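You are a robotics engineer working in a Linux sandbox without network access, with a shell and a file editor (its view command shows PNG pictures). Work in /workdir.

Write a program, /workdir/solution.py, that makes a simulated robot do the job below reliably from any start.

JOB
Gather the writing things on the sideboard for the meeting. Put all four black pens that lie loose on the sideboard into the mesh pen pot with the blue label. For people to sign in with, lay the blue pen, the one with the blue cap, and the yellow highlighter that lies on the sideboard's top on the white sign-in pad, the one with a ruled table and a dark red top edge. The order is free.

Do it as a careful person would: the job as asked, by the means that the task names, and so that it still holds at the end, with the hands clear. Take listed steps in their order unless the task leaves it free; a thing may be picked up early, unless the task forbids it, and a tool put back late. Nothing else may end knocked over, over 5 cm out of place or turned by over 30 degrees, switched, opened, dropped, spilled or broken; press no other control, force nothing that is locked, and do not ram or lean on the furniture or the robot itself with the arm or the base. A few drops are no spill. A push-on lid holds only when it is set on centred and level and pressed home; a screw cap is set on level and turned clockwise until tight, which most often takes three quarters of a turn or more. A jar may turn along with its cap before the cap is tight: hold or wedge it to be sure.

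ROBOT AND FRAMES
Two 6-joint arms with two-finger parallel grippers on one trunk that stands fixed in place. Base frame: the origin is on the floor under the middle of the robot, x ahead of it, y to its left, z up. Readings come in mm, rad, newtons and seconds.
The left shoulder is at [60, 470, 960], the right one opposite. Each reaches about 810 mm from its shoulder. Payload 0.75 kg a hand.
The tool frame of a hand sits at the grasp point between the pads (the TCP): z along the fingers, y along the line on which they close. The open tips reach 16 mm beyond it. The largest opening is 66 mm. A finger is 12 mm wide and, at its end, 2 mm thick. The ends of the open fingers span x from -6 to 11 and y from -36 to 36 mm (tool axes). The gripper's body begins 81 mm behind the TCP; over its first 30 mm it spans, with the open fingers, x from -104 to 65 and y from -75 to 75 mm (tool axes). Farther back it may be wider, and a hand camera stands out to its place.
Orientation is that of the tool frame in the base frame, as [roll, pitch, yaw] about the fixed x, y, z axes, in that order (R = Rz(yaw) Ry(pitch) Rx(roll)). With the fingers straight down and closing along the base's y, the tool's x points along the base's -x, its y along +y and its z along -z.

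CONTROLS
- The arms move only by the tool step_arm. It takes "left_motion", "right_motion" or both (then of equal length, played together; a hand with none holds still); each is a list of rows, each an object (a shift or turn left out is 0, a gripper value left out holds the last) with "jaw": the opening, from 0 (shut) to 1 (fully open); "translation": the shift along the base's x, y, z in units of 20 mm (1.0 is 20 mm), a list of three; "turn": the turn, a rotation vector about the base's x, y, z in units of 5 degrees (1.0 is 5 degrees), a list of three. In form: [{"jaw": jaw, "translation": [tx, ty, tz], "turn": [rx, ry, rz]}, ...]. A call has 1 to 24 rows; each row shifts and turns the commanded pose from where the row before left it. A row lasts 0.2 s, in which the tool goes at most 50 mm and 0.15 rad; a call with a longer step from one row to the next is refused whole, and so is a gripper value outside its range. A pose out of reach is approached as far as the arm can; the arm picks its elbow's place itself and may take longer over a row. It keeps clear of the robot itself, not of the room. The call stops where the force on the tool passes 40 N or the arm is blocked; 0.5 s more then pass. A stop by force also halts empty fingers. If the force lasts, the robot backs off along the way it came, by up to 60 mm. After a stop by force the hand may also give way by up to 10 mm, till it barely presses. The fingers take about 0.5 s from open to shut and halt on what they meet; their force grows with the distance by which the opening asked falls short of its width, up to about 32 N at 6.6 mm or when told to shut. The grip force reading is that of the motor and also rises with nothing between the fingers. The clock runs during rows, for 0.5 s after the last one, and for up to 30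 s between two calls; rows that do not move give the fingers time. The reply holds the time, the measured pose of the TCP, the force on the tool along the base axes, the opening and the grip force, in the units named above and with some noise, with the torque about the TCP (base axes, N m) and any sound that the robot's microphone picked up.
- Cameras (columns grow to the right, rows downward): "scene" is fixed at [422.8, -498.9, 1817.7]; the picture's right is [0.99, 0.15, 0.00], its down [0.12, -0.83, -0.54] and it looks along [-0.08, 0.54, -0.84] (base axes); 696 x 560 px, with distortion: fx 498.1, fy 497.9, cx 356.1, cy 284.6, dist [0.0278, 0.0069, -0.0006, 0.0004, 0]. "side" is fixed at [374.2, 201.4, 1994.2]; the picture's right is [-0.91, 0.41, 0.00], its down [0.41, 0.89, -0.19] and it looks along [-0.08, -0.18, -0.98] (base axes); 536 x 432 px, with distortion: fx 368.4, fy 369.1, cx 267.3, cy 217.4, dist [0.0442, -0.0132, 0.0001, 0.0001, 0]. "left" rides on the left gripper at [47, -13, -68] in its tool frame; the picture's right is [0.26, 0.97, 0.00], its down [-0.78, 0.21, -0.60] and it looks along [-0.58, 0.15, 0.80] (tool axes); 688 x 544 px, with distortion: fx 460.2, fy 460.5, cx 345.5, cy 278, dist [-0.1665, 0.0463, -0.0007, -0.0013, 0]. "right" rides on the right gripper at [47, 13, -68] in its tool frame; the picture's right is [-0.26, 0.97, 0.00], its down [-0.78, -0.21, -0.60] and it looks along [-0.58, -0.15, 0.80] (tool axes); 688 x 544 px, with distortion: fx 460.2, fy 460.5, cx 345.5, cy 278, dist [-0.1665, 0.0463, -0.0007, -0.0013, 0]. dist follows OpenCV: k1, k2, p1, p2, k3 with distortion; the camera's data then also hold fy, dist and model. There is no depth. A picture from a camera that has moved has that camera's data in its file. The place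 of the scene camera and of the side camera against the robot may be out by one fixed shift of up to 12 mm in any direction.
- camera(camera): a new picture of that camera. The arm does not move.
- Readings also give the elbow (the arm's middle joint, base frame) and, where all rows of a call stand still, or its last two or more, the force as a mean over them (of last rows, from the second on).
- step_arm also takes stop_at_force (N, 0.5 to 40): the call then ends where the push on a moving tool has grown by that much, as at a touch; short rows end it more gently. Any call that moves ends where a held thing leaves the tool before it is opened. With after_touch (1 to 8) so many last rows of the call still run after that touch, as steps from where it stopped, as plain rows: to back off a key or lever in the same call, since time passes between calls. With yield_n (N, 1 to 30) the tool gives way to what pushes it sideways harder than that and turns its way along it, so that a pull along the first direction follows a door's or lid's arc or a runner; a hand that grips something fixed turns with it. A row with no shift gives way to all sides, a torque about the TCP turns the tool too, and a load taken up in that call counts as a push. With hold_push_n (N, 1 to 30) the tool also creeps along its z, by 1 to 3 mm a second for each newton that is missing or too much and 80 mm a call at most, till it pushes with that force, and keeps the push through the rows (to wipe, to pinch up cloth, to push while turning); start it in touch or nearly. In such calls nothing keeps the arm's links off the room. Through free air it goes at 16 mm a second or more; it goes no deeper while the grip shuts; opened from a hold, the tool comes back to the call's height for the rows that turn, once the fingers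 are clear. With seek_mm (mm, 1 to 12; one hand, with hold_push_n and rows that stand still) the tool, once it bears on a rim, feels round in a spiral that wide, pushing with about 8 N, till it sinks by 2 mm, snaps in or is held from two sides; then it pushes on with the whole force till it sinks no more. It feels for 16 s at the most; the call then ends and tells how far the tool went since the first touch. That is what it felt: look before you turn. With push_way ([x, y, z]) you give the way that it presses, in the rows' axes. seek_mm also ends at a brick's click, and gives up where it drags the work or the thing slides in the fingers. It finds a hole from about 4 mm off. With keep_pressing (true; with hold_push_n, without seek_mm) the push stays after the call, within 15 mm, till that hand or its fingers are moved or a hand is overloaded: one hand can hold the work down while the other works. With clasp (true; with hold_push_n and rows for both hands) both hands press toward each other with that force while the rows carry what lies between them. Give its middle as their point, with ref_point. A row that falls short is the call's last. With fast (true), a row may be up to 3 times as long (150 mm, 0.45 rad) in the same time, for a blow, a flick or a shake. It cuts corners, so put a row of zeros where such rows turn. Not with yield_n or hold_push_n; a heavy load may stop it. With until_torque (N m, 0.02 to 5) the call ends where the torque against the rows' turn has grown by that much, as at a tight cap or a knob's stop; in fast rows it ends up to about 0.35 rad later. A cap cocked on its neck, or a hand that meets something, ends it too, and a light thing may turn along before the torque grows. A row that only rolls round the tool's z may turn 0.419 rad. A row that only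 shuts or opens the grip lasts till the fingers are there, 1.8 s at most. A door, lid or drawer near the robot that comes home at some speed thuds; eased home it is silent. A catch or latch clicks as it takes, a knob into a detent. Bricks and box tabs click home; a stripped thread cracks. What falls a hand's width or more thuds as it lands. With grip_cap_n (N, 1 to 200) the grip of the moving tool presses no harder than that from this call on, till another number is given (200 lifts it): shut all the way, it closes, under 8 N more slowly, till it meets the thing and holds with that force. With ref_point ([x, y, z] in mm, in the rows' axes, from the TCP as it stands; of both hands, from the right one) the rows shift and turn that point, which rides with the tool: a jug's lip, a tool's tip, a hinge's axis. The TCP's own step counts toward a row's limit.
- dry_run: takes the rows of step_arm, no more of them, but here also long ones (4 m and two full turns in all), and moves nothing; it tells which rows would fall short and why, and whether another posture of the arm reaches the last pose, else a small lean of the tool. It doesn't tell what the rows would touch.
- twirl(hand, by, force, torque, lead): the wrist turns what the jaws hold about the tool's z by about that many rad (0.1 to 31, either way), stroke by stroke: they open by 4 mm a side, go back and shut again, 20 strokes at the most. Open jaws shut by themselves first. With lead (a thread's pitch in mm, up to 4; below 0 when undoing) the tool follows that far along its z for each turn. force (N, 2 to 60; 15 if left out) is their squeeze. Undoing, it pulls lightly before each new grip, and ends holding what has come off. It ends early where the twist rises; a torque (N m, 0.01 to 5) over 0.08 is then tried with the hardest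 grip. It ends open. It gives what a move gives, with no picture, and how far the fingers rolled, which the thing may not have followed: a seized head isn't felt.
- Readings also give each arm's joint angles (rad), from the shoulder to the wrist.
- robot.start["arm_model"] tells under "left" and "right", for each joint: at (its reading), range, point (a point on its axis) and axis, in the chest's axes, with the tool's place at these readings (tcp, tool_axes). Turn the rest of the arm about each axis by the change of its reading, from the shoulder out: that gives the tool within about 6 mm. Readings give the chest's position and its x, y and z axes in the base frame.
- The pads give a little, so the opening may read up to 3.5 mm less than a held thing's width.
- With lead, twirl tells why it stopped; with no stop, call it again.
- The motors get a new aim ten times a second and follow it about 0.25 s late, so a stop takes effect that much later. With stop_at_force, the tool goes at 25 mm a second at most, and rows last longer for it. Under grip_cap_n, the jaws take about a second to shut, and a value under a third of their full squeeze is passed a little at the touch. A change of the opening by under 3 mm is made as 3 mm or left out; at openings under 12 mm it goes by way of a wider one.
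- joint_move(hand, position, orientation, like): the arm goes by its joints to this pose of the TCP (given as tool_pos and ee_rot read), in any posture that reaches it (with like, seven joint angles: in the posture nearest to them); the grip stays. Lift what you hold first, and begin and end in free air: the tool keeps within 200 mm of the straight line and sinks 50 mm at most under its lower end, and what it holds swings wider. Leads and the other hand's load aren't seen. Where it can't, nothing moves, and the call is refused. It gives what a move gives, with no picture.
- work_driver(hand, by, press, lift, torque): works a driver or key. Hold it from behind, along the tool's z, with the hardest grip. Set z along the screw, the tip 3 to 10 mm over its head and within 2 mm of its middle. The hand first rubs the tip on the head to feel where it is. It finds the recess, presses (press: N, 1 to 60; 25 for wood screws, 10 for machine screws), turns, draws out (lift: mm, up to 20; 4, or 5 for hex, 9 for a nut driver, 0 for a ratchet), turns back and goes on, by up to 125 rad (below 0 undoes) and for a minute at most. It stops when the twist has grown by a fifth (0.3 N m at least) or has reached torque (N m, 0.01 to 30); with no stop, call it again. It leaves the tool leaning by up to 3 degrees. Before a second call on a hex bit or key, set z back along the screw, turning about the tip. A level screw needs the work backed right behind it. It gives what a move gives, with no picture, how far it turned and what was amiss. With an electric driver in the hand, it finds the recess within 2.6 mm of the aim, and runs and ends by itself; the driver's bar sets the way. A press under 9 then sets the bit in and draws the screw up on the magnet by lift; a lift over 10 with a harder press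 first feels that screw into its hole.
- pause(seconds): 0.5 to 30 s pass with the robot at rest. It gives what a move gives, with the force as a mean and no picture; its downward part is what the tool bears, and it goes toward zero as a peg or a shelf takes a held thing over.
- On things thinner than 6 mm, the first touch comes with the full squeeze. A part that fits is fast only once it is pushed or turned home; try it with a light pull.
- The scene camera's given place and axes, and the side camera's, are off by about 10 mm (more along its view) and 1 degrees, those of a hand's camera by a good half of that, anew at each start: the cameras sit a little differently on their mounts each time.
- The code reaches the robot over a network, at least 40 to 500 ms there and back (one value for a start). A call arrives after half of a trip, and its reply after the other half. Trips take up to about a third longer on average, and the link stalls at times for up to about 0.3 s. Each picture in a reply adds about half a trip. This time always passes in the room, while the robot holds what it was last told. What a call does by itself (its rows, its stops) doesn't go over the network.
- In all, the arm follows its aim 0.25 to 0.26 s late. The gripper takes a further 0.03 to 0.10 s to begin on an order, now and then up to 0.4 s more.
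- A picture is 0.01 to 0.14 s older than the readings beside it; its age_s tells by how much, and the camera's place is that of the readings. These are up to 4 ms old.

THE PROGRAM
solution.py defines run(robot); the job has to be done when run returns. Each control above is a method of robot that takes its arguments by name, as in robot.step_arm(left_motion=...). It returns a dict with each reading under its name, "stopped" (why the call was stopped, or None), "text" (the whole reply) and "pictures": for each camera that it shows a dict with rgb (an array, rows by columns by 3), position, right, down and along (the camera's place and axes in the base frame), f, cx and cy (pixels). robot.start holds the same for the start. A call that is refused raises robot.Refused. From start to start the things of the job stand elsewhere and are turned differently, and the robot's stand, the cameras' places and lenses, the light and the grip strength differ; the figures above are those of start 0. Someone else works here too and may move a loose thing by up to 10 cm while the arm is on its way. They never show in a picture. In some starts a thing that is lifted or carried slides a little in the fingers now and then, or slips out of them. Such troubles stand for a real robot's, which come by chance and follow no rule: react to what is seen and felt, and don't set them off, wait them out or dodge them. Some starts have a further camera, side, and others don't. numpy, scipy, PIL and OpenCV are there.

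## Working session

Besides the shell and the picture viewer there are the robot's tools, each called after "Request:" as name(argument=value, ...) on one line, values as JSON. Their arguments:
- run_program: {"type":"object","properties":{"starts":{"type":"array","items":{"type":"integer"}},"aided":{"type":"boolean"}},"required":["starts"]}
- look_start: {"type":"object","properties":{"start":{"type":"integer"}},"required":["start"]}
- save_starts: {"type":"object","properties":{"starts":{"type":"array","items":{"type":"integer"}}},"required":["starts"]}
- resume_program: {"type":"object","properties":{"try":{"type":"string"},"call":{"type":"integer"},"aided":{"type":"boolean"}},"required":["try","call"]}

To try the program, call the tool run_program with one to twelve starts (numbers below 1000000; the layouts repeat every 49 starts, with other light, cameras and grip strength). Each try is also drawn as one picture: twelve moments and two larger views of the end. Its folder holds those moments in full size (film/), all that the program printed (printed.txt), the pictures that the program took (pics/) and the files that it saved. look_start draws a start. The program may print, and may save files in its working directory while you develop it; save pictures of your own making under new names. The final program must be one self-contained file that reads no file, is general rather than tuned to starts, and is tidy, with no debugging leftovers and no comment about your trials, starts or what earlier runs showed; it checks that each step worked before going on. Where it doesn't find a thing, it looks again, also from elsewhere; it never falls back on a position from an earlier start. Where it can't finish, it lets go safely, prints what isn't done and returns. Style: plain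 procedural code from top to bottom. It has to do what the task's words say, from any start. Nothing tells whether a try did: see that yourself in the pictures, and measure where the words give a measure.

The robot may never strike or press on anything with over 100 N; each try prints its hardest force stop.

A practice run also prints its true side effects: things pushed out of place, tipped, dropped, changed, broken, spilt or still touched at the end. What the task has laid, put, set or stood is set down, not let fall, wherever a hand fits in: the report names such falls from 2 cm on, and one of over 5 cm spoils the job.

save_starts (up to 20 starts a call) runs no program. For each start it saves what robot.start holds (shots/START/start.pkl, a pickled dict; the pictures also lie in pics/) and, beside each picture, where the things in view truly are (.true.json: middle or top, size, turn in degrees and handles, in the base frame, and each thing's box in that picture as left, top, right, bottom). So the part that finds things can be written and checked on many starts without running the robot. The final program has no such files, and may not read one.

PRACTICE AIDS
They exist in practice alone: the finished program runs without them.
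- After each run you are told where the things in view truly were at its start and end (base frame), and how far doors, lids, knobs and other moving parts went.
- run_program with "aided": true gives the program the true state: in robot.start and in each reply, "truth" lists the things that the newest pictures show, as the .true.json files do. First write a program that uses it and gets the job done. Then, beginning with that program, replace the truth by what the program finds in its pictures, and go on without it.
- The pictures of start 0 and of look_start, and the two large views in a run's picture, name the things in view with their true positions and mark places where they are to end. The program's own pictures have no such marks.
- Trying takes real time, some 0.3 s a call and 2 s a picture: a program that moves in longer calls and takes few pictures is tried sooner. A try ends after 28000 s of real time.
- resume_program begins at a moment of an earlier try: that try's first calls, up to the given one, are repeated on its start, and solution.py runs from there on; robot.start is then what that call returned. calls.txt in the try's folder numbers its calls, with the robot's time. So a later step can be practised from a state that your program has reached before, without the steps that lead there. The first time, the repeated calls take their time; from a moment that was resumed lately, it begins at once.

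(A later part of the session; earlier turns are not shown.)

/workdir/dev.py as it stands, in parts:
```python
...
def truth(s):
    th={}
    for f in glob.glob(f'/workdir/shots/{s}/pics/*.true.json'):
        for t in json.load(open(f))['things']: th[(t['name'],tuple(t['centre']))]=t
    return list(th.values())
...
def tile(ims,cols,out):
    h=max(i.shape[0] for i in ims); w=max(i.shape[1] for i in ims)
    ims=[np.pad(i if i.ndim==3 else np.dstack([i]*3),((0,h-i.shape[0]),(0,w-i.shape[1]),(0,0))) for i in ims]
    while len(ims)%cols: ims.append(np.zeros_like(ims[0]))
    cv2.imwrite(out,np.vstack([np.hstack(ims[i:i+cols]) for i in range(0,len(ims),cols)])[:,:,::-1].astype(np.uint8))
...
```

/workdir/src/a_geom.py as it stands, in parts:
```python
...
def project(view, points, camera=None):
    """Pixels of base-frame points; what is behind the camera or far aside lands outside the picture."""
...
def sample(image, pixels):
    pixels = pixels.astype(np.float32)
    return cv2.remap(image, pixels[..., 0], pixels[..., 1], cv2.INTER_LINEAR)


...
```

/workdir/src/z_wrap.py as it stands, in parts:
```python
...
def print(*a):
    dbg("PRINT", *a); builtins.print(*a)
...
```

```bash
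cd /workdir && cat src/g_plan.py src/h_act.py x2.py src/z_wrap.py dev.py build.sh
```

```text
# ---------------------------------------------------------------- planning

def pen_points(place):
    return apply(place, np.linspace((0, 0, 0), (PEN_LENGTH, 0, 0), 30))


def pot_gap(points, pot):
    """How far points keep from a pot, taken as a solid."""
    return np.maximum(np.linalg.norm(points[:, :2] - pot["at"], axis=1) - POT_RADIUS,
                      points[:, 2] - state["table"] - POT_HEIGHT).min()


def clearance(points):
    """How far points keep from the pots and from the pens that stand out of them."""
    gaps = [100.0]
    for pot in state["pots"]:
        gaps.append(pot_gap(points, pot))
        gaps += [np.linalg.norm(points - top, axis=1).min() - spread for top, spread in pot["tops"]]
    return min(gaps)


def grip_on(thing, along, pitch, flip=False, roll=0.0):
    """The tool's pose in a lying thing's frame, with the fingertips down at the surface that it lies on."""
    corner = (0.85 + 5.15 * np.clip(pitch / (20 * DEG), -1, 1), 0, TIP_Z)
    lift = 8 * abs(np.sin(roll)) - RADIUS[thing["kind"]]
    return hand_pose((along, -lift * np.tan(roll) * (-1 if flip else 1), lift), np.pi * flip, pitch, roll) @ pose(np.negative(corner))


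def raised(frame, height):
    return pose((0, 0, height)) @ frame


def tool_merit(hand, tool, heights=(0, 40)):
    """At least 1 where a pose, also lifted, is well within reach and clear; below 0 where it won't do."""
    margin = min(joint_margin(hand, raised(tool, height)) for height in heights)
    if margin < 0.05:
        return -1.0
    points = apply(tool, state["hand points"])
    return min((margin - 0.05) / 0.15, (min(clearance(points + (0, 0, height)) for height in heights) - 8) / 12, 1.0)


def side_gaps(thing, along, others):
    """Free room for a finger on a thing's right and left at a place along it."""
    to_thing, radius = np.linalg.inv(thing["place"]), RADIUS[thing["kind"]]
    points = [np.c_[apply(to_thing, pen_points(other["place"]))[:, :2], np.full(30, RADIUS[other["kind"]])]
              for other in others if other is not thing]
    if not on_pad(thing["place"][:3, 3]):
        edge = apply(to_thing @ state["pad"], pad_marks(False)[0])
        points.append(np.c_[edge[:, :2], np.ones(len(edge))])
    x, y, size = np.concatenate(points + [np.zeros((0, 3))]).T
    near = abs(x - along) < 14
    return [np.min((side * y - size - radius)[near & (side * y > 0)], initial=30.0) for side in (-1, 1)]


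def on_pad(point, margin=0.0):
    return (abs(apply(np.linalg.inv(state["pad"]), point)[..., :2]) < PAD_HALF - margin).all()


def pen_in_pot(pot, azimuth, lean, aside):
    """The pose of a pen that stands cap down in the pot and leans away from a hand that comes from the azimuth."""
    frame = pose((*pot["at"], state["table"] + POT_FLOOR + 4), (0, 0, azimuth + np.pi))
    return frame @ pose((-14, aside, 0)) @ turn("y", np.pi / 2 + lean) @ pose((-PEN_LENGTH, 0, 0), (np.pi, 0, 0))


def plan_insertion(hand, grip, pot, aside):
    """The best way to stand a pen, held like this, in the pot: its merit and the pen's last pose."""
    best = (-1.0, None)
    towards = np.arctan2(*(apply(state["pad"], (-400, 0, 0))[:2] - pot["at"])[::-1])
    for swing, lean in itertools.product((0, -15, 15, -30, 30, -45, 45, 60, 75), (15, 8, 20)):
        place = pen_in_pot(pot, towards + swing * DEG, lean * DEG, aside)
        tool = place @ grip
        margin = min(joint_margin(hand, raised(tool, height)) for height in (0, 60, POT_HEIGHT + 20))
        gap = min(pot_gap(apply(tool, state["hand points"]), each) for each in state["pots"])
        merit = min((margin - 0.05) / 0.15, (gap - 8) / 10, 1.0) - abs(swing) / 300 - abs(lean - 15) / 100
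        best = max(best, (merit, place), key=lambda plan: plan[0])
    return best


# ---------------------------------------------------------------- handling

def opening(hand):
    return state["reading"][hand + "_opening"]


def set_jaw(hand, width):
    play(hand, [{"jaw": width / JAW_MAX}, {}])


def holds(hand, thing):
    return -4.0 < opening(hand) - 2 * RADIUS[thing["kind"]] < 3.5


def rise(hand, height):
    """Go straight up until the fingertips are this high over the top, or as far as the arm reaches."""
    tool = true_pose(hand)
    way = state["table"] + height - apply(tool, (0, 0, TIP_Z))[2]
    while way > 5 and joint_margin(hand, raised(tool, way)) < 0.03:
        way -= 10
    if way > 5:
        move(hand, raised(tool, way))


def lowest_safe_path(hand, tool, carried):
    """The least height by which both ends of a swing to a pose have to be raised to keep it clear."""
    start = true_pose(hand)
    points = np.concatenate([hand_points(opening(hand)), carried])
    for height in range(0, 260, 20):
        ends = [raised(end, max(0, state["table"] + height - apply(end, points)[:, 2].min())) for end in (start, tool)]
        if min(joint_margin(hand, end) for end in ends[1:]) < 0.02 or (height and joint_margin(hand, ends[0]) < 0.0):
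            break
        swept = [apply(pose_at(hand, q), points) for q in np.linspace(*(joints_for(hand, end) for end in ends), 14)]
        gaps = [min(clearance(each), each[:, 2].min() - state["table"] - 10) for each in swept]
        if min(gaps) >= min(20, gaps[0] - 1, gaps[-1] - 1) and min(gaps[3:-3]) > 10:
            return ends
    return None


def travel(hand, tool, carried=np.zeros((0, 3)), **options):
    """Go to a pose by a way that keeps the hand, and the points that it carries, clear of the things."""
    ends = lowest_safe_path(hand, tool, carried)
    if ends is None:
        raise Trouble("there is no clear way")
    if ends[0][2, 3] > true_pose(hand)[2, 3] + 3:
        move(hand, ends[0])
    move(hand, ends[1], straight=False, **options)
    if ends[1][2, 3] > tool[2, 3] + 3:
        move(hand, tool)


def pick(hand, thing, grip, gaps):
    """Come down astride a lying thing and shut the fingers on it. Returns the tool's pose in its frame, or None."""
    room = [np.clip((gap - 2.0) / 2, 0.7, 5.0) for gap in gaps]
    tool = thing["place"] @ pose((0, (room[1] - room[0]) / 2, 0)) @ grip
    move(hand, raised(tool, 30), pace=20, jaw=2 * RADIUS[thing["kind"]] + sum(room))
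    for height in (21, 13, -1.5):
        move(hand, raised(tool, height), pace=8)
    dbg("down", pose_gap(tool, true_pose(hand))[:3], "z", true_pose(hand)[2, 3] - tool[2, 3], "room", room)
    set_jaw(hand, 0)
    dbg("shut", opening(hand), state["reading"][hand + "_finger_force"])
    held = np.linalg.inv(thing["place"]) @ true_pose(hand)
    held[1, 3] = grip[1, 3]
    if holds(hand, thing):
        move(hand, raised(true_pose(hand), 25), pace=10)
    return held if holds(hand, thing) else None


def lay(hand, thing, grip, place):
    """Lay a held thing down and draw the fingers off it."""
    tool = place @ grip
    travel(hand, raised(tool, 28), pen_points(np.linalg.inv(grip)))
    for height in (16, 7, 0):
        move(hand, raised(tool, height), pace=8)
    set_jaw(hand, 2 * RADIUS[thing["kind"]] + 8)
    move(hand, raised(true_pose(hand), 45), pace=15)


def insert(hand, thing, grip, place):
    """Stand a held pen in the pot and draw the hand back."""
    tool = place @ grip
    outward = place[:3, 0] * (1, 1, 0)
    outward /= np.linalg.norm(outward)
    travel(hand, pose(-10 * outward) @ raised(tool, POT_HEIGHT + 15), pen_points(np.linalg.inv(grip)))
    watch()
    for height in (60, 20, 0):
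        move(hand, pose(-height / 10 * outward) @ raised(tool, height), pace=15)
    watch()
    set_jaw(hand, 30)
    watch()
    move(hand, raised(true_pose(hand), 30) @ pose((0, 0, -30)), pace=15)


def true_things():
    th = state["robot"].truth
    return th
def to_world(t):
    return state["gauge"] @ pose(t["centre"], (0, 0, (t["yaw"] - 90) * DEG))
def watch():
    look("left")
    dbg("   truth", [(*map(int, t["centre"]), int(t["yaw"]), t["tilt"]) for t in state["robot"].truth if t["name"] in ("gel pen", "blue-labelled pen pot") and t["centre"][1] < state["pad"][1, 3]])
def pens_in(view, middle, reach):
    frame = pose((*middle[:2], state["table"] + 4.7))
    return [{"kind": "black pen", "place": refine(view, p), "score": v} for v, p in distinct(search(view, pen_score, frame, reach, np.arange(0, 360, 3) * DEG, 1.5)) if v > 0.65]
def close_look(hand, pen, grip):
    tool = pen["place"] @ grip
    pitch = np.arctan2(-(tool[:3, 2] * (1, 1, 0)) @ tool[:3, 0], -tool[2, 2])
    target = apply(pen["place"], (50, 0, 0))
    cam = state[hand]["mount"][:3, 3]; ray = np.array([0, 0, TIP_Z]) - cam
    t = tool.copy(); t[:3, 3] = target; t = t @ pose(-cam - ray * 180 / np.linalg.norm(ray))
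    travel(hand, t, jaw=JAW_MAX)
    view = look(hand)
    pens = pens_in(view, pen["place"][:3, 3], 60)
    dbg("close", [(round(p["score"], 2), apply(np.linalg.inv(state["pad"]), p["place"][:3, 3])[:2].round(1), round(heading(p["place"]) / DEG, 1)) for p in pens])
    return min(pens, key=lambda p: np.linalg.norm((p["place"][:2, 3] - pen["place"][:2, 3]) * (0.3, 1))), pens
def run(robot):
    state.update(robot=robot, reading=robot.start, pots=[])
    state["hand points"] = hand_points(20)
    for hand in HANDS:
        set_up_arm(hand, robot.start)
    view = make_view("scene", robot.start["pictures"]["scene"])
    state["pad"] = match_pad(view); state["table"] = state["pad"][2, 3] - PAD_THICK
    tp = [t for t in robot.truth if t["name"] == "sign-in pad"][0]
    state["gauge"] = state["pad"] @ pose(-np.array(tp["centre"]) - (0, 0, 4))
    dbg("calibrated", calibrate("right", 7), state["right"]["errors"])
    move("left", hand_pose((state["pad"][0, 3] - 170, state["pad"][1, 3] + 130, 1130), -85 * DEG, 35 * DEG), straight=False)
    pot = {"at": to_world([t for t in robot.truth if t["name"] == "blue-labelled pen pot"][0])[:2, 3], "tops": []}
    state["pots"] = [pot, {"at": apply(state["pad"], (140, -135, 0))[:2], "tops": []}]
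    hand = "right"
    for k in range(6):
        travel(hand, viewing_pose(hand, apply(state["pad"], (-30, -165, -4)), 250, 0, 0), jaw=JAW_MAX)
        pens = pens_in(look(hand), apply(state["pad"], (-100, -165, 0)), 100)
        dbg("pens", [(round(p["score"], 2), apply(np.linalg.inv(state["pad"]), p["place"][:3, 3])[:2].round(1), round(heading(p["place"]) / DEG, 1)) for p in pens])
        if not pens: break
        plans = []
        for pen in pens:
            for along, pitch in itertools.product((16, 24), (35, 25)):
                grip = grip_on(pen, along, pitch * DEG)
                m = tool_merit(hand, pen["place"] @ grip)
                if m > 0:
                    m2, place = plan_insertion(hand, grip, pot, (12, -12, 0, 0, 0, 0)[k])
                    gaps = side_gaps(pen, along, pens)
                    plans.append((min(m, m2) + min(min(gaps), 8) / 20 + pitch / 200, pen, grip, place, along, pitch, gaps))
        if plans:
            m, pen, grip, place, along, pitch, gaps = max(plans, key=lambda p: p[0])
            dbg("plan", m, along, pitch, gaps)
            pen, pens = close_look(hand, pen, grip)
            held = pick(hand, pen, grip, side_gaps(pen, along, pens))
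            if held is None:
                set_jaw(hand, 20); rise(hand, 40); continue
            watch()
            insert(hand, pen, held, place)
            watch()
        else:
            pen = max(pens, key=lambda p: p["place"][1, 3])
            best = max(((tool_merit(hand, pen["place"] @ grip_on(pen, along, pitch * DEG, False, roll * DEG)) - abs(roll) / 40 - abs(along - 70) / 100 - abs(pitch) / 100, along, pitch, roll)
                        for along, pitch, roll in itertools.product((55, 70, 95), (-10, 0, 10), (0, -6, -12, 6))))
            dbg("relocate", best)
            _, along, pitch, roll = best
            grip = grip_on(pen, along, pitch * DEG, False, roll * DEG)
            pen, pens = close_look(hand, pen, grip)
            held = pick(hand, pen, grip, side_gaps(pen, along, pens))
            if held is None:
                set_jaw(hand, 20); rise(hand, 40); continue
            lay(hand, pen, held, state["pad"] @ pose((-105, -135, -3.3)))
            watch()
    rise(hand, 200)


import builtins, pickle, time, traceback
np.set_printoptions(linewidth=200, suppress=True, precision=2, legacy='1.25')
LOG = []
_out = open("out.txt", "w")
def dbg(*a):
    builtins.print(f"[{len(LOG)-1} t{state.get('reading', {}).get('t', 0):.0f}]", *a, file=_out, flush=True)
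def print(*a):
    dbg("PRINT", *a); builtins.print(*a)
def snapshot():
    import copy
    s = {k: copy.deepcopy(v) for k, v in state.items() if k not in ("robot", "reading", "left", "right") and "view" not in k}
    for h in HANDS:
        if h in state: s[h] = {k: copy.deepcopy(v) for k, v in state[h].items() if "view" not in k}
    return s
class Proxy:
    def __init__(self, robot):
        self.robot, self.start, self.Refused = robot, robot.start, robot.Refused
        LOG.append(dict(robot.start, call="start")); self.truth = robot.start.get("truth")
    def __getattr__(self, name):
        def call(**kw):
            r = getattr(self.robot, name)(**kw)
            d = dict(r, call=name, kw=kw)
            if r.get("truth"): self.truth = r["truth"]
            if name == "camera":
                d["state"] = {k: v for k, v in state["reading"].items() if k not in ("pictures", "truth", "text")}
                d["snap"] = snapshot()
            LOG.append(d)
            if name == "step_arm":
                extra = [l for l in r["text"].split("\n") if "reach" in l or "sound" in l]
                if extra or r["stopped"]: dbg("   !", r["stopped"], extra)
            return r
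        return call
_move = move
def move(hand, tool, *a, **k):
    r = _move(hand, tool, *a, **k)
    t = true_pose(hand); rd = state["reading"]
    dbg("move", hand, tool[:3, 3].round(1), "err", (t[:3, 3] - tool[:3, 3]).round(1), "dq", ((read_joints(hand) - joints_for(hand, tool)) * 1000).round().astype(int),
        "F", np.round(rd[hand + "_contact_force"]).astype(int), "open", rd[hand + "_opening"])
    if r and "watch" in globals(): raise RuntimeError(r)
    return r
_run = run
def run(robot):
    try:
        _run(Proxy(robot))
    except Exception:
        dbg(traceback.format_exc()); raise
    finally:
        LOG.append({"call": "end", "snap": snapshot(), "views": {h: [{k: v for k, v in w.items() if k not in ("rgb", "log", "free")} for w in state[h]["views"]] for h in HANDS}})
        pickle.dump(LOG, open("log.pkl", "wb"))
import glob,pickle,json,sys,time
import numpy as np
np.set_printoptions(linewidth=200,suppress=True,precision=2)
exec(compile(''.join(open(f).read() for f in sorted(glob.glob('/workdir/src/[a-y]_*.py'))),'sol','exec'))
def load_start(s):
    st=pickle.load(open(f'/workdir/shots/{s}/start.pkl','rb')); state.clear(); state['reading']=st
    for h in HANDS: set_up_arm(h,st)
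    return st
def truth(s):
    th={}
    for f in glob.glob(f'/workdir/shots/{s}/pics/*.true.json'):
        for t in json.load(open(f))['things']: th[(t['name'],tuple(t['centre']))]=t
    return list(th.values())
def true_pad(s):
    return pose(np.array([t for t in truth(s) if t['name']=='sign-in pad'][0]['centre'])+(0,0,4))
def tile(ims,cols,out):
    h=max(i.shape[0] for i in ims); w=max(i.shape[1] for i in ims)
    ims=[np.pad(i if i.ndim==3 else np.dstack([i]*3),((0,h-i.shape[0]),(0,w-i.shape[1]),(0,0))) for i in ims]
    while len(ims)%cols: ims.append(np.zeros_like(ims[0]))
    cv2.imwrite(out,np.vstack([np.hstack(ims[i:i+cols]) for i in range(0,len(ims),cols)])[:,:,::-1].astype(np.uint8))
def load_run(run):
    L=pickle.load(open(f'/workdir/runs/{run}/log.pkl','rb')); state.clear(); state['reading']=L[0]
    for h in HANDS: set_up_arm(h,L[0])
    return L
def view_of(d):
    state['reading']=d.get('state',d); (c,p),=d['pictures'].items(); return make_view(c,p)
def restore(d):
    """State as it was at a logged camera call."""
    for k,v in d['snap'].items():
        if k in HANDS: state[k].update(v)
        else: state[k]=v
def final_views(run,hand=None):
    L=load_run(run); restore(L[-1]); out=[]
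    for i,d in enumerate(L):
        if d['call']=='camera' and (hand is None or d['kw']['camera']==hand):
            v=view_of(d); v['i']=i; out.append(v)
    return L,out
def ortho(v,centre,half,step=1.0,z=None):
    fr=pose((centre[0],centre[1],state['table']+5 if z is None else z)); px=plane_pixels(v,fr,half,step)
    im=sample(v['rgb'],px)*(0.4+0.6*sample(v['free'],px))[...,None]
    return np.ascontiguousarray(np.rot90(im[::-1])).astype(np.uint8)
#!/bin/bash
# usage: build.sh [extra.py]  -> development build with logging
cd /workdir; cat src/[a-y]_*.py $1 src/z_wrap.py > solution.py; python -m py_compile solution.py
```

View /workdir/start0/pics/000_scene.png

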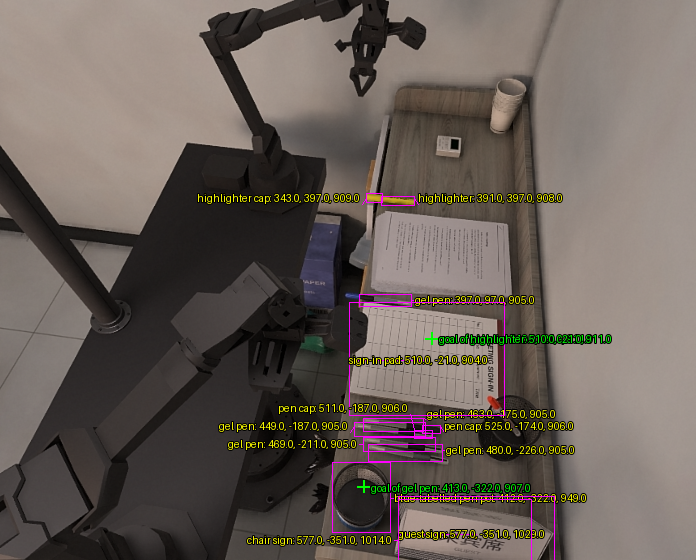

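```bash
cd /workdir && cat dev2.py t22.py t24.py && python - <<'E'
from dev import *
for t in truth(0): print({k:v for k,v in t.items() if k!='box'})
E
cat runs/008_start0/out.txt | grep -v " move " | head -60; ls runs/008_start0 runs/008_start0/film
```

```text
from dev import *
def recal(run):
    """Recalibrate old logs in the present model, in the true pad frame."""
    L=load_run(run); s=int(run.split('start')[1]); state['pad']=true_pad(s%49); state['table']=900; out=[]
    for h in ('right','left'):
        ds=[(i,d) for i,d in enumerate(L) if d.get('pictures') and 'state' in d and list(d['pictures'])==[h]]; pics=[]
        for i,d in ds:
            v=view_of(d)
            if v['opening']<60: continue
            pics.append(v)
            if note_pad(v,catch_pad(v,state['pad'])): state[h]['views'].append(v); fit_arm(h)
        state[h]['tips']=find_finger_tips(pics); print(run,h,len(state[h]['views']),fit_arm(h),state[h]['errors'])
        for i,d in ds:
            v=view_of(d); v['i']=i; v['run']=run; v['pad']=state['pad']; v.pop('log',None); out.append(v)
    return out
if __name__=='__main__':
    V=[]
    for run in ('006_start4','006_start12','004_start0','004_start7','004_start17'): V+=recal(run)
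    for v in V: v['free']=v['free'].astype(np.uint8)
    pickle.dump(V,open('views.pkl','wb'))
from dev import *
V=pickle.load(open('views.pkl','rb'))
T={'A':(-47,-154,0.6),'B':(-61,-166,0),'C':(-41,-190,0),'D':(-30,-205,-2),'blue':(-113,118,180)}
for v in V[::3]:
    v['free']=v['free'].astype(np.float32); pad=v['pad']; t=time.time()
    cam,cov,sh=trace_pad(v,v['pose'],pad)
    if sh>0.85 and np.sqrt(np.diag(cov))[:3].max()<1.5: v['pose']=cam
    f=distinct(search(v,pen_score,pad@pose((-50,-60,-3.3)),220,np.arange(0,360,3)*DEG,1.5)); t1=time.time()-t
    s=''
    for val,p in f[:6]:
        p=refine(v,p); l=np.linalg.inv(pad)@p; c=apply(l,(20,0,0))
        nm=[k for k,(x,y,a) in T.items() if np.all(abs(c-apply(pose((x,y,0),(0,0,a*DEG)),(-47,0,0)))[:2]<(10,5))]
        if nm: x,y,a=T[nm[0]]; e=c-apply(pose((x,y,0),(0,0,a*DEG)),(-47,0,0)); s+=' %s %.2f(%.0f %.1f %.1f)'%(nm[0],val,e[0],e[1],wrapped(heading(l)-a*DEG)/DEG)
        elif val>0.6: s+=' ??? %.2f(%.0f %.0f %.0f)'%(val,c[0],c[1],heading(l)/DEG)
    if s: print(v['run'][4:],v['hand'],v['i'],s)
    v.pop('layers'); v.pop('log')
print(t1)
from dev import *
import sys
run,cam,k0,k1,cols,sc=sys.argv[1],sys.argv[2],int(sys.argv[3]),int(sys.argv[4]),int(sys.argv[5]),float(sys.argv[6])
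L=pickle.load(open(f'runs/{run}/log.pkl','rb')); ims=[]
for i,d in enumerate(L):
    if d['call']=='camera' and cam in ('all',d['kw']['camera']) and k0<=i<=k1:
        im=d['pictures'][d['kw']['camera']]['rgb']; im=np.clip(im*(150/np.percentile(im,80)),0,255).astype(np.uint8)
        im=cv2.resize(im,None,fx=sc,fy=sc,interpolation=cv2.INTER_AREA); cv2.putText(im,str(i),(4,16),0,0.6,(255,255,0),2); ims.append(im)
tile(ims,cols,'v/a.png')
{'name': 'gel pen', 'centre': [480.0, -226.0, 905.0], 'size': [11.0, 10.0, 134.0], 'yaw': 88.0, 'tilt': 90, 'foot_top_z': [900.0, 911.0]}
{'name': 'blue-labelled pen pot', 'centre': [412.0, -322.0, 949.0], 'size': [89.0, 87.0, 98.0], 'yaw': 84.0, 'tilt': 0, 'foot_top_z': [900.0, 998.0]}
{'name': 'gel pen', 'centre': [469.0, -211.0, 905.0], 'size': [11.0, 10.0, 134.0], 'yaw': 90.0, 'tilt': 90, 'foot_top_z': [900.0, 911.0]}
{'name': 'gel pen', 'centre': [449.0, -187.0, 905.0], 'size': [11.0, 10.0, 134.0], 'yaw': 90.0, 'tilt': 90, 'foot_top_z': [900.0, 911.0]}
{'name': 'gel pen', 'centre': [463.0, -175.0, 905.0], 'size': [11.0, 10.0, 134.0], 'yaw': 91.0, 'tilt': 90, 'foot_top_z': [900.0, 911.0]}
{'name': 'gel pen', 'centre': [397.0, 97.0, 905.0], 'size': [11.0, 10.0, 134.0], 'yaw': -90.0, 'tilt': 90, 'foot_top_z': [900.0, 911.0]}
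{'name': 'sign-in pad', 'centre': [510.0, -21.0, 904.0], 'size': [210.0, 297.0, 8.0], 'yaw': -90.0, 'tilt': 0, 'foot_top_z': [900.0, 908.0]}
{'name': 'highlighter', 'centre': [391.0, 397.0, 908.0], 'size': [16.0, 16.0, 109.0], 'yaw': -90.0, 'tilt': 90, 'foot_top_z': [899.0, 918.0]}
{'name': 'highlighter cap', 'centre': [343.0, 397.0, 909.0], 'size': [17.0, 17.0, 39.0], 'yaw': -90.0, 'tilt': 90, 'foot_top_z': [899.0, 918.0]}
{'name': 'start key', 'centre': [512.0, 601.0, 919.0], 'moves': 'slides', 'axis': [0.0, 0.0, -1.0], 'now': -0.0, 'shut_open': [0.0, 2.0]}
{'name': 'pen cap', 'centre': [511.0, -187.0, 906.0], 'size': [11.0, 12.0, 32.0], 'yaw': 90.0, 'tilt': 90, 'foot_top_z': [900.0, 913.0]}
{'name': 'second key', 'centre': [512.0, 620.0, 919.0], 'moves': 'slides', 'axis': [0.0, 0.0, -1.0], 'now': -0.0, 'shut_open': [0.0, 2.0]}
{'name': 'guest sign', 'centre': [577.0, -351.0, 1029.0], 'size': [74.0, 197.0, 103.0], 'yaw': -90.0, 'tilt': 0, 'foot_top_z': [978.0, 1081.0]}
{'name': 'pen cap', 'centre': [525.0, -174.0, 906.0], 'size': [11.0, 12.0, 32.0], 'yaw': 91.0, 'tilt': 90, 'foot_top_z': [900.0, 913.0]}
{'name': 'chair sign', 'centre': [577.0, -351.0, 1014.0], 'size': [74.0, 197.0, 103.0], 'yaw': -90.0, 'tilt': 0, 'foot_top_z': [962.0, 1065.0]}
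{'name': 'minute key', 'centre': [512.0, 639.0, 919.0], 'moves': 'slides', 'axis': [0.0, 0.0, -1.0], 'now': -0.0, 'shut_open': [0.0, 2.0]}
[14 t27] calibrated True [ -0.03   0.     0.     0.08  -0.03  -0.04 -20.63 -45.21   1.59   0.12   2.54   0.96   0.87  -0.16   7.47  -0.01  -0.01   0.01]
[17 t35] pens [(1.03, array([-105.5, -192. ]), 0.5), (0.98, array([-126., -168.]), 0.0), (0.97, array([-111.5, -156.5]), 1.0), (0.96, array([ -94.5, -203.9]), -2.0)]
[17 t35] plan 1.2884994137108083 24 35 [2.269988274216166, 30.0]
[19 t39] close [(0.99, array([-111.5, -156. ]), 1.0), (0.92, array([-104.5, -191. ]), 0.0), (0.89, array([-126. , -167.5]), 0.5)]
[23 t46] down [-0.69  0.2  -0.16] z 0.5287930791778308 room [0.7, 5.0]
[24 t47] shut 8.6 32.4
[26 t49]    truth [(480, -226, 905, 88, 90), (412, -322, 949, 84, 0), (469, -211, 905, 90, 90), (450, -190, 905, 92, 90), (463, -177, 929, 90, 90), (647, -154, 963, -92, 34)]
[31 t60]    truth [(480, -226, 905, 88, 90), (412, -322, 949, 84, 0), (469, -211, 905, 90, 90), (450, -190, 905, 92, 90), (437, -323, 1088, -137, 164)]
[35 t65]    truth [(480, -226, 905, 88, 90), (412, -322, 949, 84, 0), (469, -211, 905, 90, 90), (450, -190, 905, 92, 90), (428, -318, 988, -138, 164)]
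[37 t67]    truth [(480, -226, 905, 88, 90), (412, -322, 949, 84, 0), (469, -211, 905, 90, 90), (450, -190, 905, 92, 90), (430, -338, 975, -110, 151)]
[39 t70]    truth [(480, -226, 905, 88, 90), (412, -322, 949, 84, 0), (469, -211, 905, 90, 90), (450, -190, 905, 92, 90), (430, -338, 975, -110, 151)]
[41 t76] pens [(1.01, array([-106. , -192.5]), 1.0), (0.95, array([ -94.6, -204.4]), -2.0), (0.93, array([-126. , -174.4]), 3.0)]
[41 t76] plan 1.5112013389901242 16 35 [9.774831803736028, 30.0]
[43 t80] close [(0.97, array([-125., -173.]), 3.0), (0.89, array([-105.5, -190.9]), 0.0), (0.67, array([ -97.5, -202.9]), -2.0)]
[47 t87] down [-0.03  1.42  0.68] z -0.5393420514487843 room [3.7445775809828383, 5.0]
[48 t88] shut 8.6 31.6
[50 t90]    truth [(480, -226, 905, 88, 90), (412, -322, 949, 84, 0), (469, -211, 905, 90, 90), (450, -191, 929, 92, 89), (430, -338, 975, -110, 151)]
[54 t100]    truth [(480, -226, 905, 88, 90), (412, -322, 949, 84, 0), (469, -211, 905, 90, 90), (421, -340, 1088, -134, 164), (430, -338, 975, -110, 151)]
[58 t105]    truth [(480, -226, 905, 88, 90), (412, -322, 949, 84, 0), (469, -211, 905, 90, 90), (411, -335, 990, -134, 164), (430, -338, 975, -110, 151)]
[60 t107]    truth [(480, -226, 905, 88, 90), (412, -322, 949, 84, 0), (469, -211, 905, 90, 90), (422, -346, 977, -97, 155), (426, -329, 970, -125, 143)]
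[62 t110]    truth [(480, -226, 905, 88, 90), (412, -322, 949, 84, 0), (469, -211, 905, 90, 90), (422, -346, 977, -97, 155), (426, -329, 970, -125, 143)]
[64 t116] pens [(1.02, array([-106., -192.]), 0.0), (0.96, array([ -95.5, -203.8]), -2.0)]
[64 t116] relocate (0.7, 70, 0, -12)
[66 t119] close [(1.06, array([-106. , -191.5]), 0.0), (0.93, array([ -96.1, -204.1]), -1.5)]
[70 t126] down [0.67 0.26 1.19] z -1.2206776189904076 room [1.2693154010577419, 5.0]
[71 t128] shut 8.6 32.1
[79 t139]    truth [(480, -226, 905, 88, 90), (412, -322, 949, 84, 0), (469, -159, 905, 90, 90), (422, -346, 977, -97, 155), (426, -329, 970, -125, 143), (647, -154, 963, -92, 34)]
[81 t141] pens [(0.98, array([-106. , -139.5]), -0.5), (0.97, array([ -95.1, -204.3]), -2.0)]
[81 t141] plan 1.575 16 35 [30.0, 28.820445569056094]
[83 t145] close [(1.0, array([-105. , -138.5]), -0.5)]
[87 t152] down [0.47 0.18 0.06] z -0.321540785531397 room [5.0, 5.0]
[88 t153] shut 8.6 32.7
[90 t155]    truth [(480, -226, 905, 88, 90), (412, -322, 949, 84, 0), (469, -159, 928, 87, 91), (422, -346, 977, -97, 155), (426, -329, 970, -125, 143), (647, -154, 963, -92, 34)]
[95 t166]    truth [(480, -226, 905, 88, 90), (412, -322, 949, 84, 0), (424, -334, 1100, 158, 166), (422, -346, 977, -97, 155), (426, -329, 970, -125, 143)]
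[99 t171]    truth [(480, -226, 905, 88, 90), (412, -322, 949, 84, 0), (420, -327, 991, 157, 165), (422, -346, 977, -97, 155), (431, -326, 971, -129, 145)]
[101 t173]    truth [(480, -226, 905, 88, 90), (412, -322, 949, 84, 0), (415, -332, 973, -164, 147), (418, -344, 974, -72, 150), (429, -328, 971, -131, 144)]
[103 t176]    truth [(480, -226, 905, 88, 90), (412, -322, 949, 84, 0), (415, -332, 973, -164, 147), (418, -344, 974, -72, 150), (429, -328, 971, -131, 144)]
[105 t182] pens [(0.97, array([ -94.5, -203.9]), -2.5)]
[105 t182] relocate (0.8338717238353484, 70, -10, 0)
[107 t185] close [(0.98, array([ -96., -204.]), -2.0)]
[111 t192] down [-0.14  1.6   0.05] z -0.07733427584582842 room [5.0, 5.0]
[112 t193] shut 8.3 32.0
[120 t205]    truth [(471, -145, 905, 89, 90), (412, -322, 949, 84, 0), (415, -332, 973, -164, 147), (418, -344, 974, -72, 150), (429, -328, 971, -131, 144), (652, -159, 961, -110, 36)]
[122 t208] pens [(1.11, array([-104.5, -125.5]), 0.0)]
[122 t208] plan 1.575 16 35 [30.0, 14.8]
[124 t211] close [(0.87, array([-102.9, -124.4]), -0.0)]
[128 t218] down [ 1.32 -0.67 -0.19] z -0.5982974609462417 room [5.0, 5.0]
[129 t220] shut 8.3 32.0
[131 t222]    truth [(470, -147, 928, 88, 90), (412, -322, 949, 84, 0), (415, -332, 973, -164, 147), (418, -344, 974, -72, 150), (429, -328, 971, -131, 144), (652, -159, 961, -110, 36)]
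[136 t233]    truth [(425, -335, 1100, -49, 164), (412, -322, 949, 84, 0), (415, -332, 973, -164, 147), (418, -344, 974, -72, 150), (429, -328, 971, -131, 144)]
[140 t238]    truth [(418, -327, 992, -50, 165), (412, -322, 949, 84, 0), (413, -338, 974, 170, 149), (412, -348, 974, -59, 150), (429, -329, 971, -130, 144)]
[142 t240]    truth [(419, -326, 973, 31, 148), (412, -322, 949, 84, 0), (413, -337, 973, 171, 148), (412, -348, 974, -59, 150), (429, -329, 971, -131, 144)]
[144 t243]    truth [(419, -326, 973, 31, 148), (412, -322, 949, 84, 0), (413, -337, 973, 171, 148), (412, -348, 974, -59, 150), (429, -329, 971, -131, 144)]
runs/008_start0:
calls.txt
film
film.png
log.pkl
out.txt
pics
printed.txt
solution.py

runs/008_start0/film:
00_0s.png
01_20s.png
02_39s.png
03_57s.png
04_76s.png
05_98s.png
06_110s.png
07_130s.png
08_153s.png
09_185s.png
10_219s.png
11_245s.png
```

```bash
cd /workdir && python t24.py 008_start0 right 0 200 4 0.62
```

```text
(no output)
```

View /workdir/v/a.png

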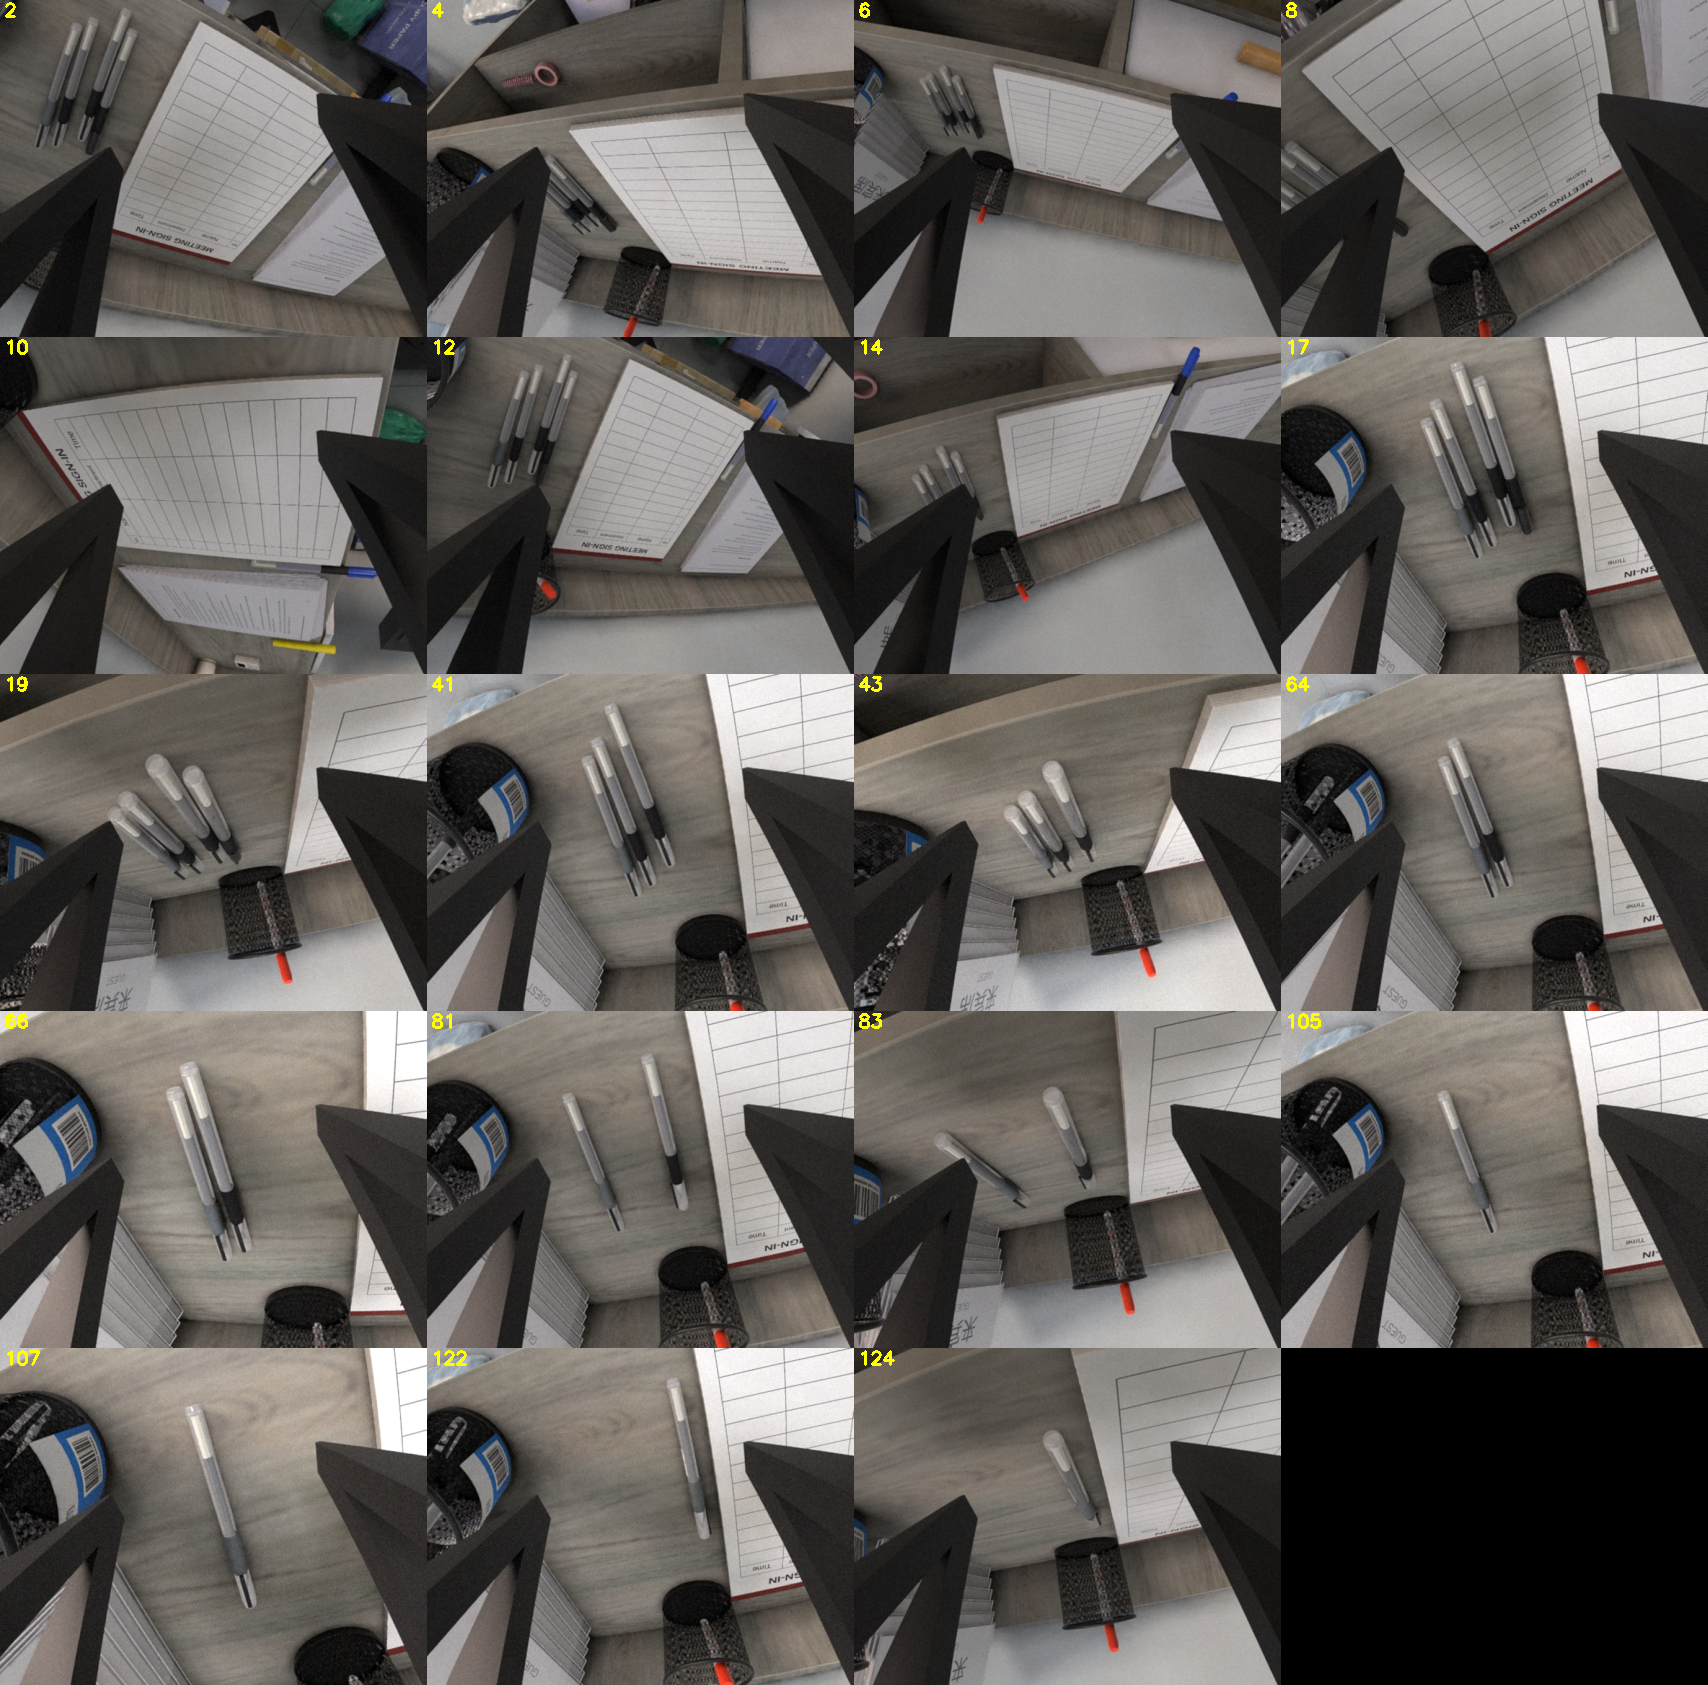

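```bash
cd /workdir && python - <<'E'
from dev import *
V=pickle.load(open('views.pkl','rb'))
ims=[]
for v in V:
    s=int(v['run'].split('start')[1]); pot=[t for t in truth(s) if t['name']=='blue-labelled pen pot'][0]['centre']
    v['free']=v['free'].astype(np.float32)
    ring=np.array([(pot[0]+44*np.cos(a),pot[1]+44*np.sin(a),z) for z in (900,998) for a in np.arange(0,6.28,0.4)])
    px=project(v,ring); fr=sample(v['free'],px[None])[0].mean()
    if fr>0.6:
        c=project(v,(pot[0],pot[1],950)); d=np.linalg.norm(v['pose'][:3,3]-pot); h=int(460*85/d)
        im=cv2.getRectSubPix(v['rgb'],(2*h,2*h),tuple(map(float,c))); im=cv2.resize(im,(300,300),interpolation=cv2.INTER_CUBIC)
        im=np.clip(im*(150/np.percentile(v['rgb'],80)),0,255).astype(np.uint8)
        for p in (px-c)*150/h+150: cv2.circle(im,tuple(p.astype(int)),1,(255,255,0),-1)
        cv2.putText(im,f"{s} {v['hand'][0]} {v['i']} {d:.0f}",(4,16),0,0.5,(255,255,0),1); ims.append(im)
print(len(V),len(ims)); tile(ims[:30],6,'v/a.png')
E
```

```text
142 19
```

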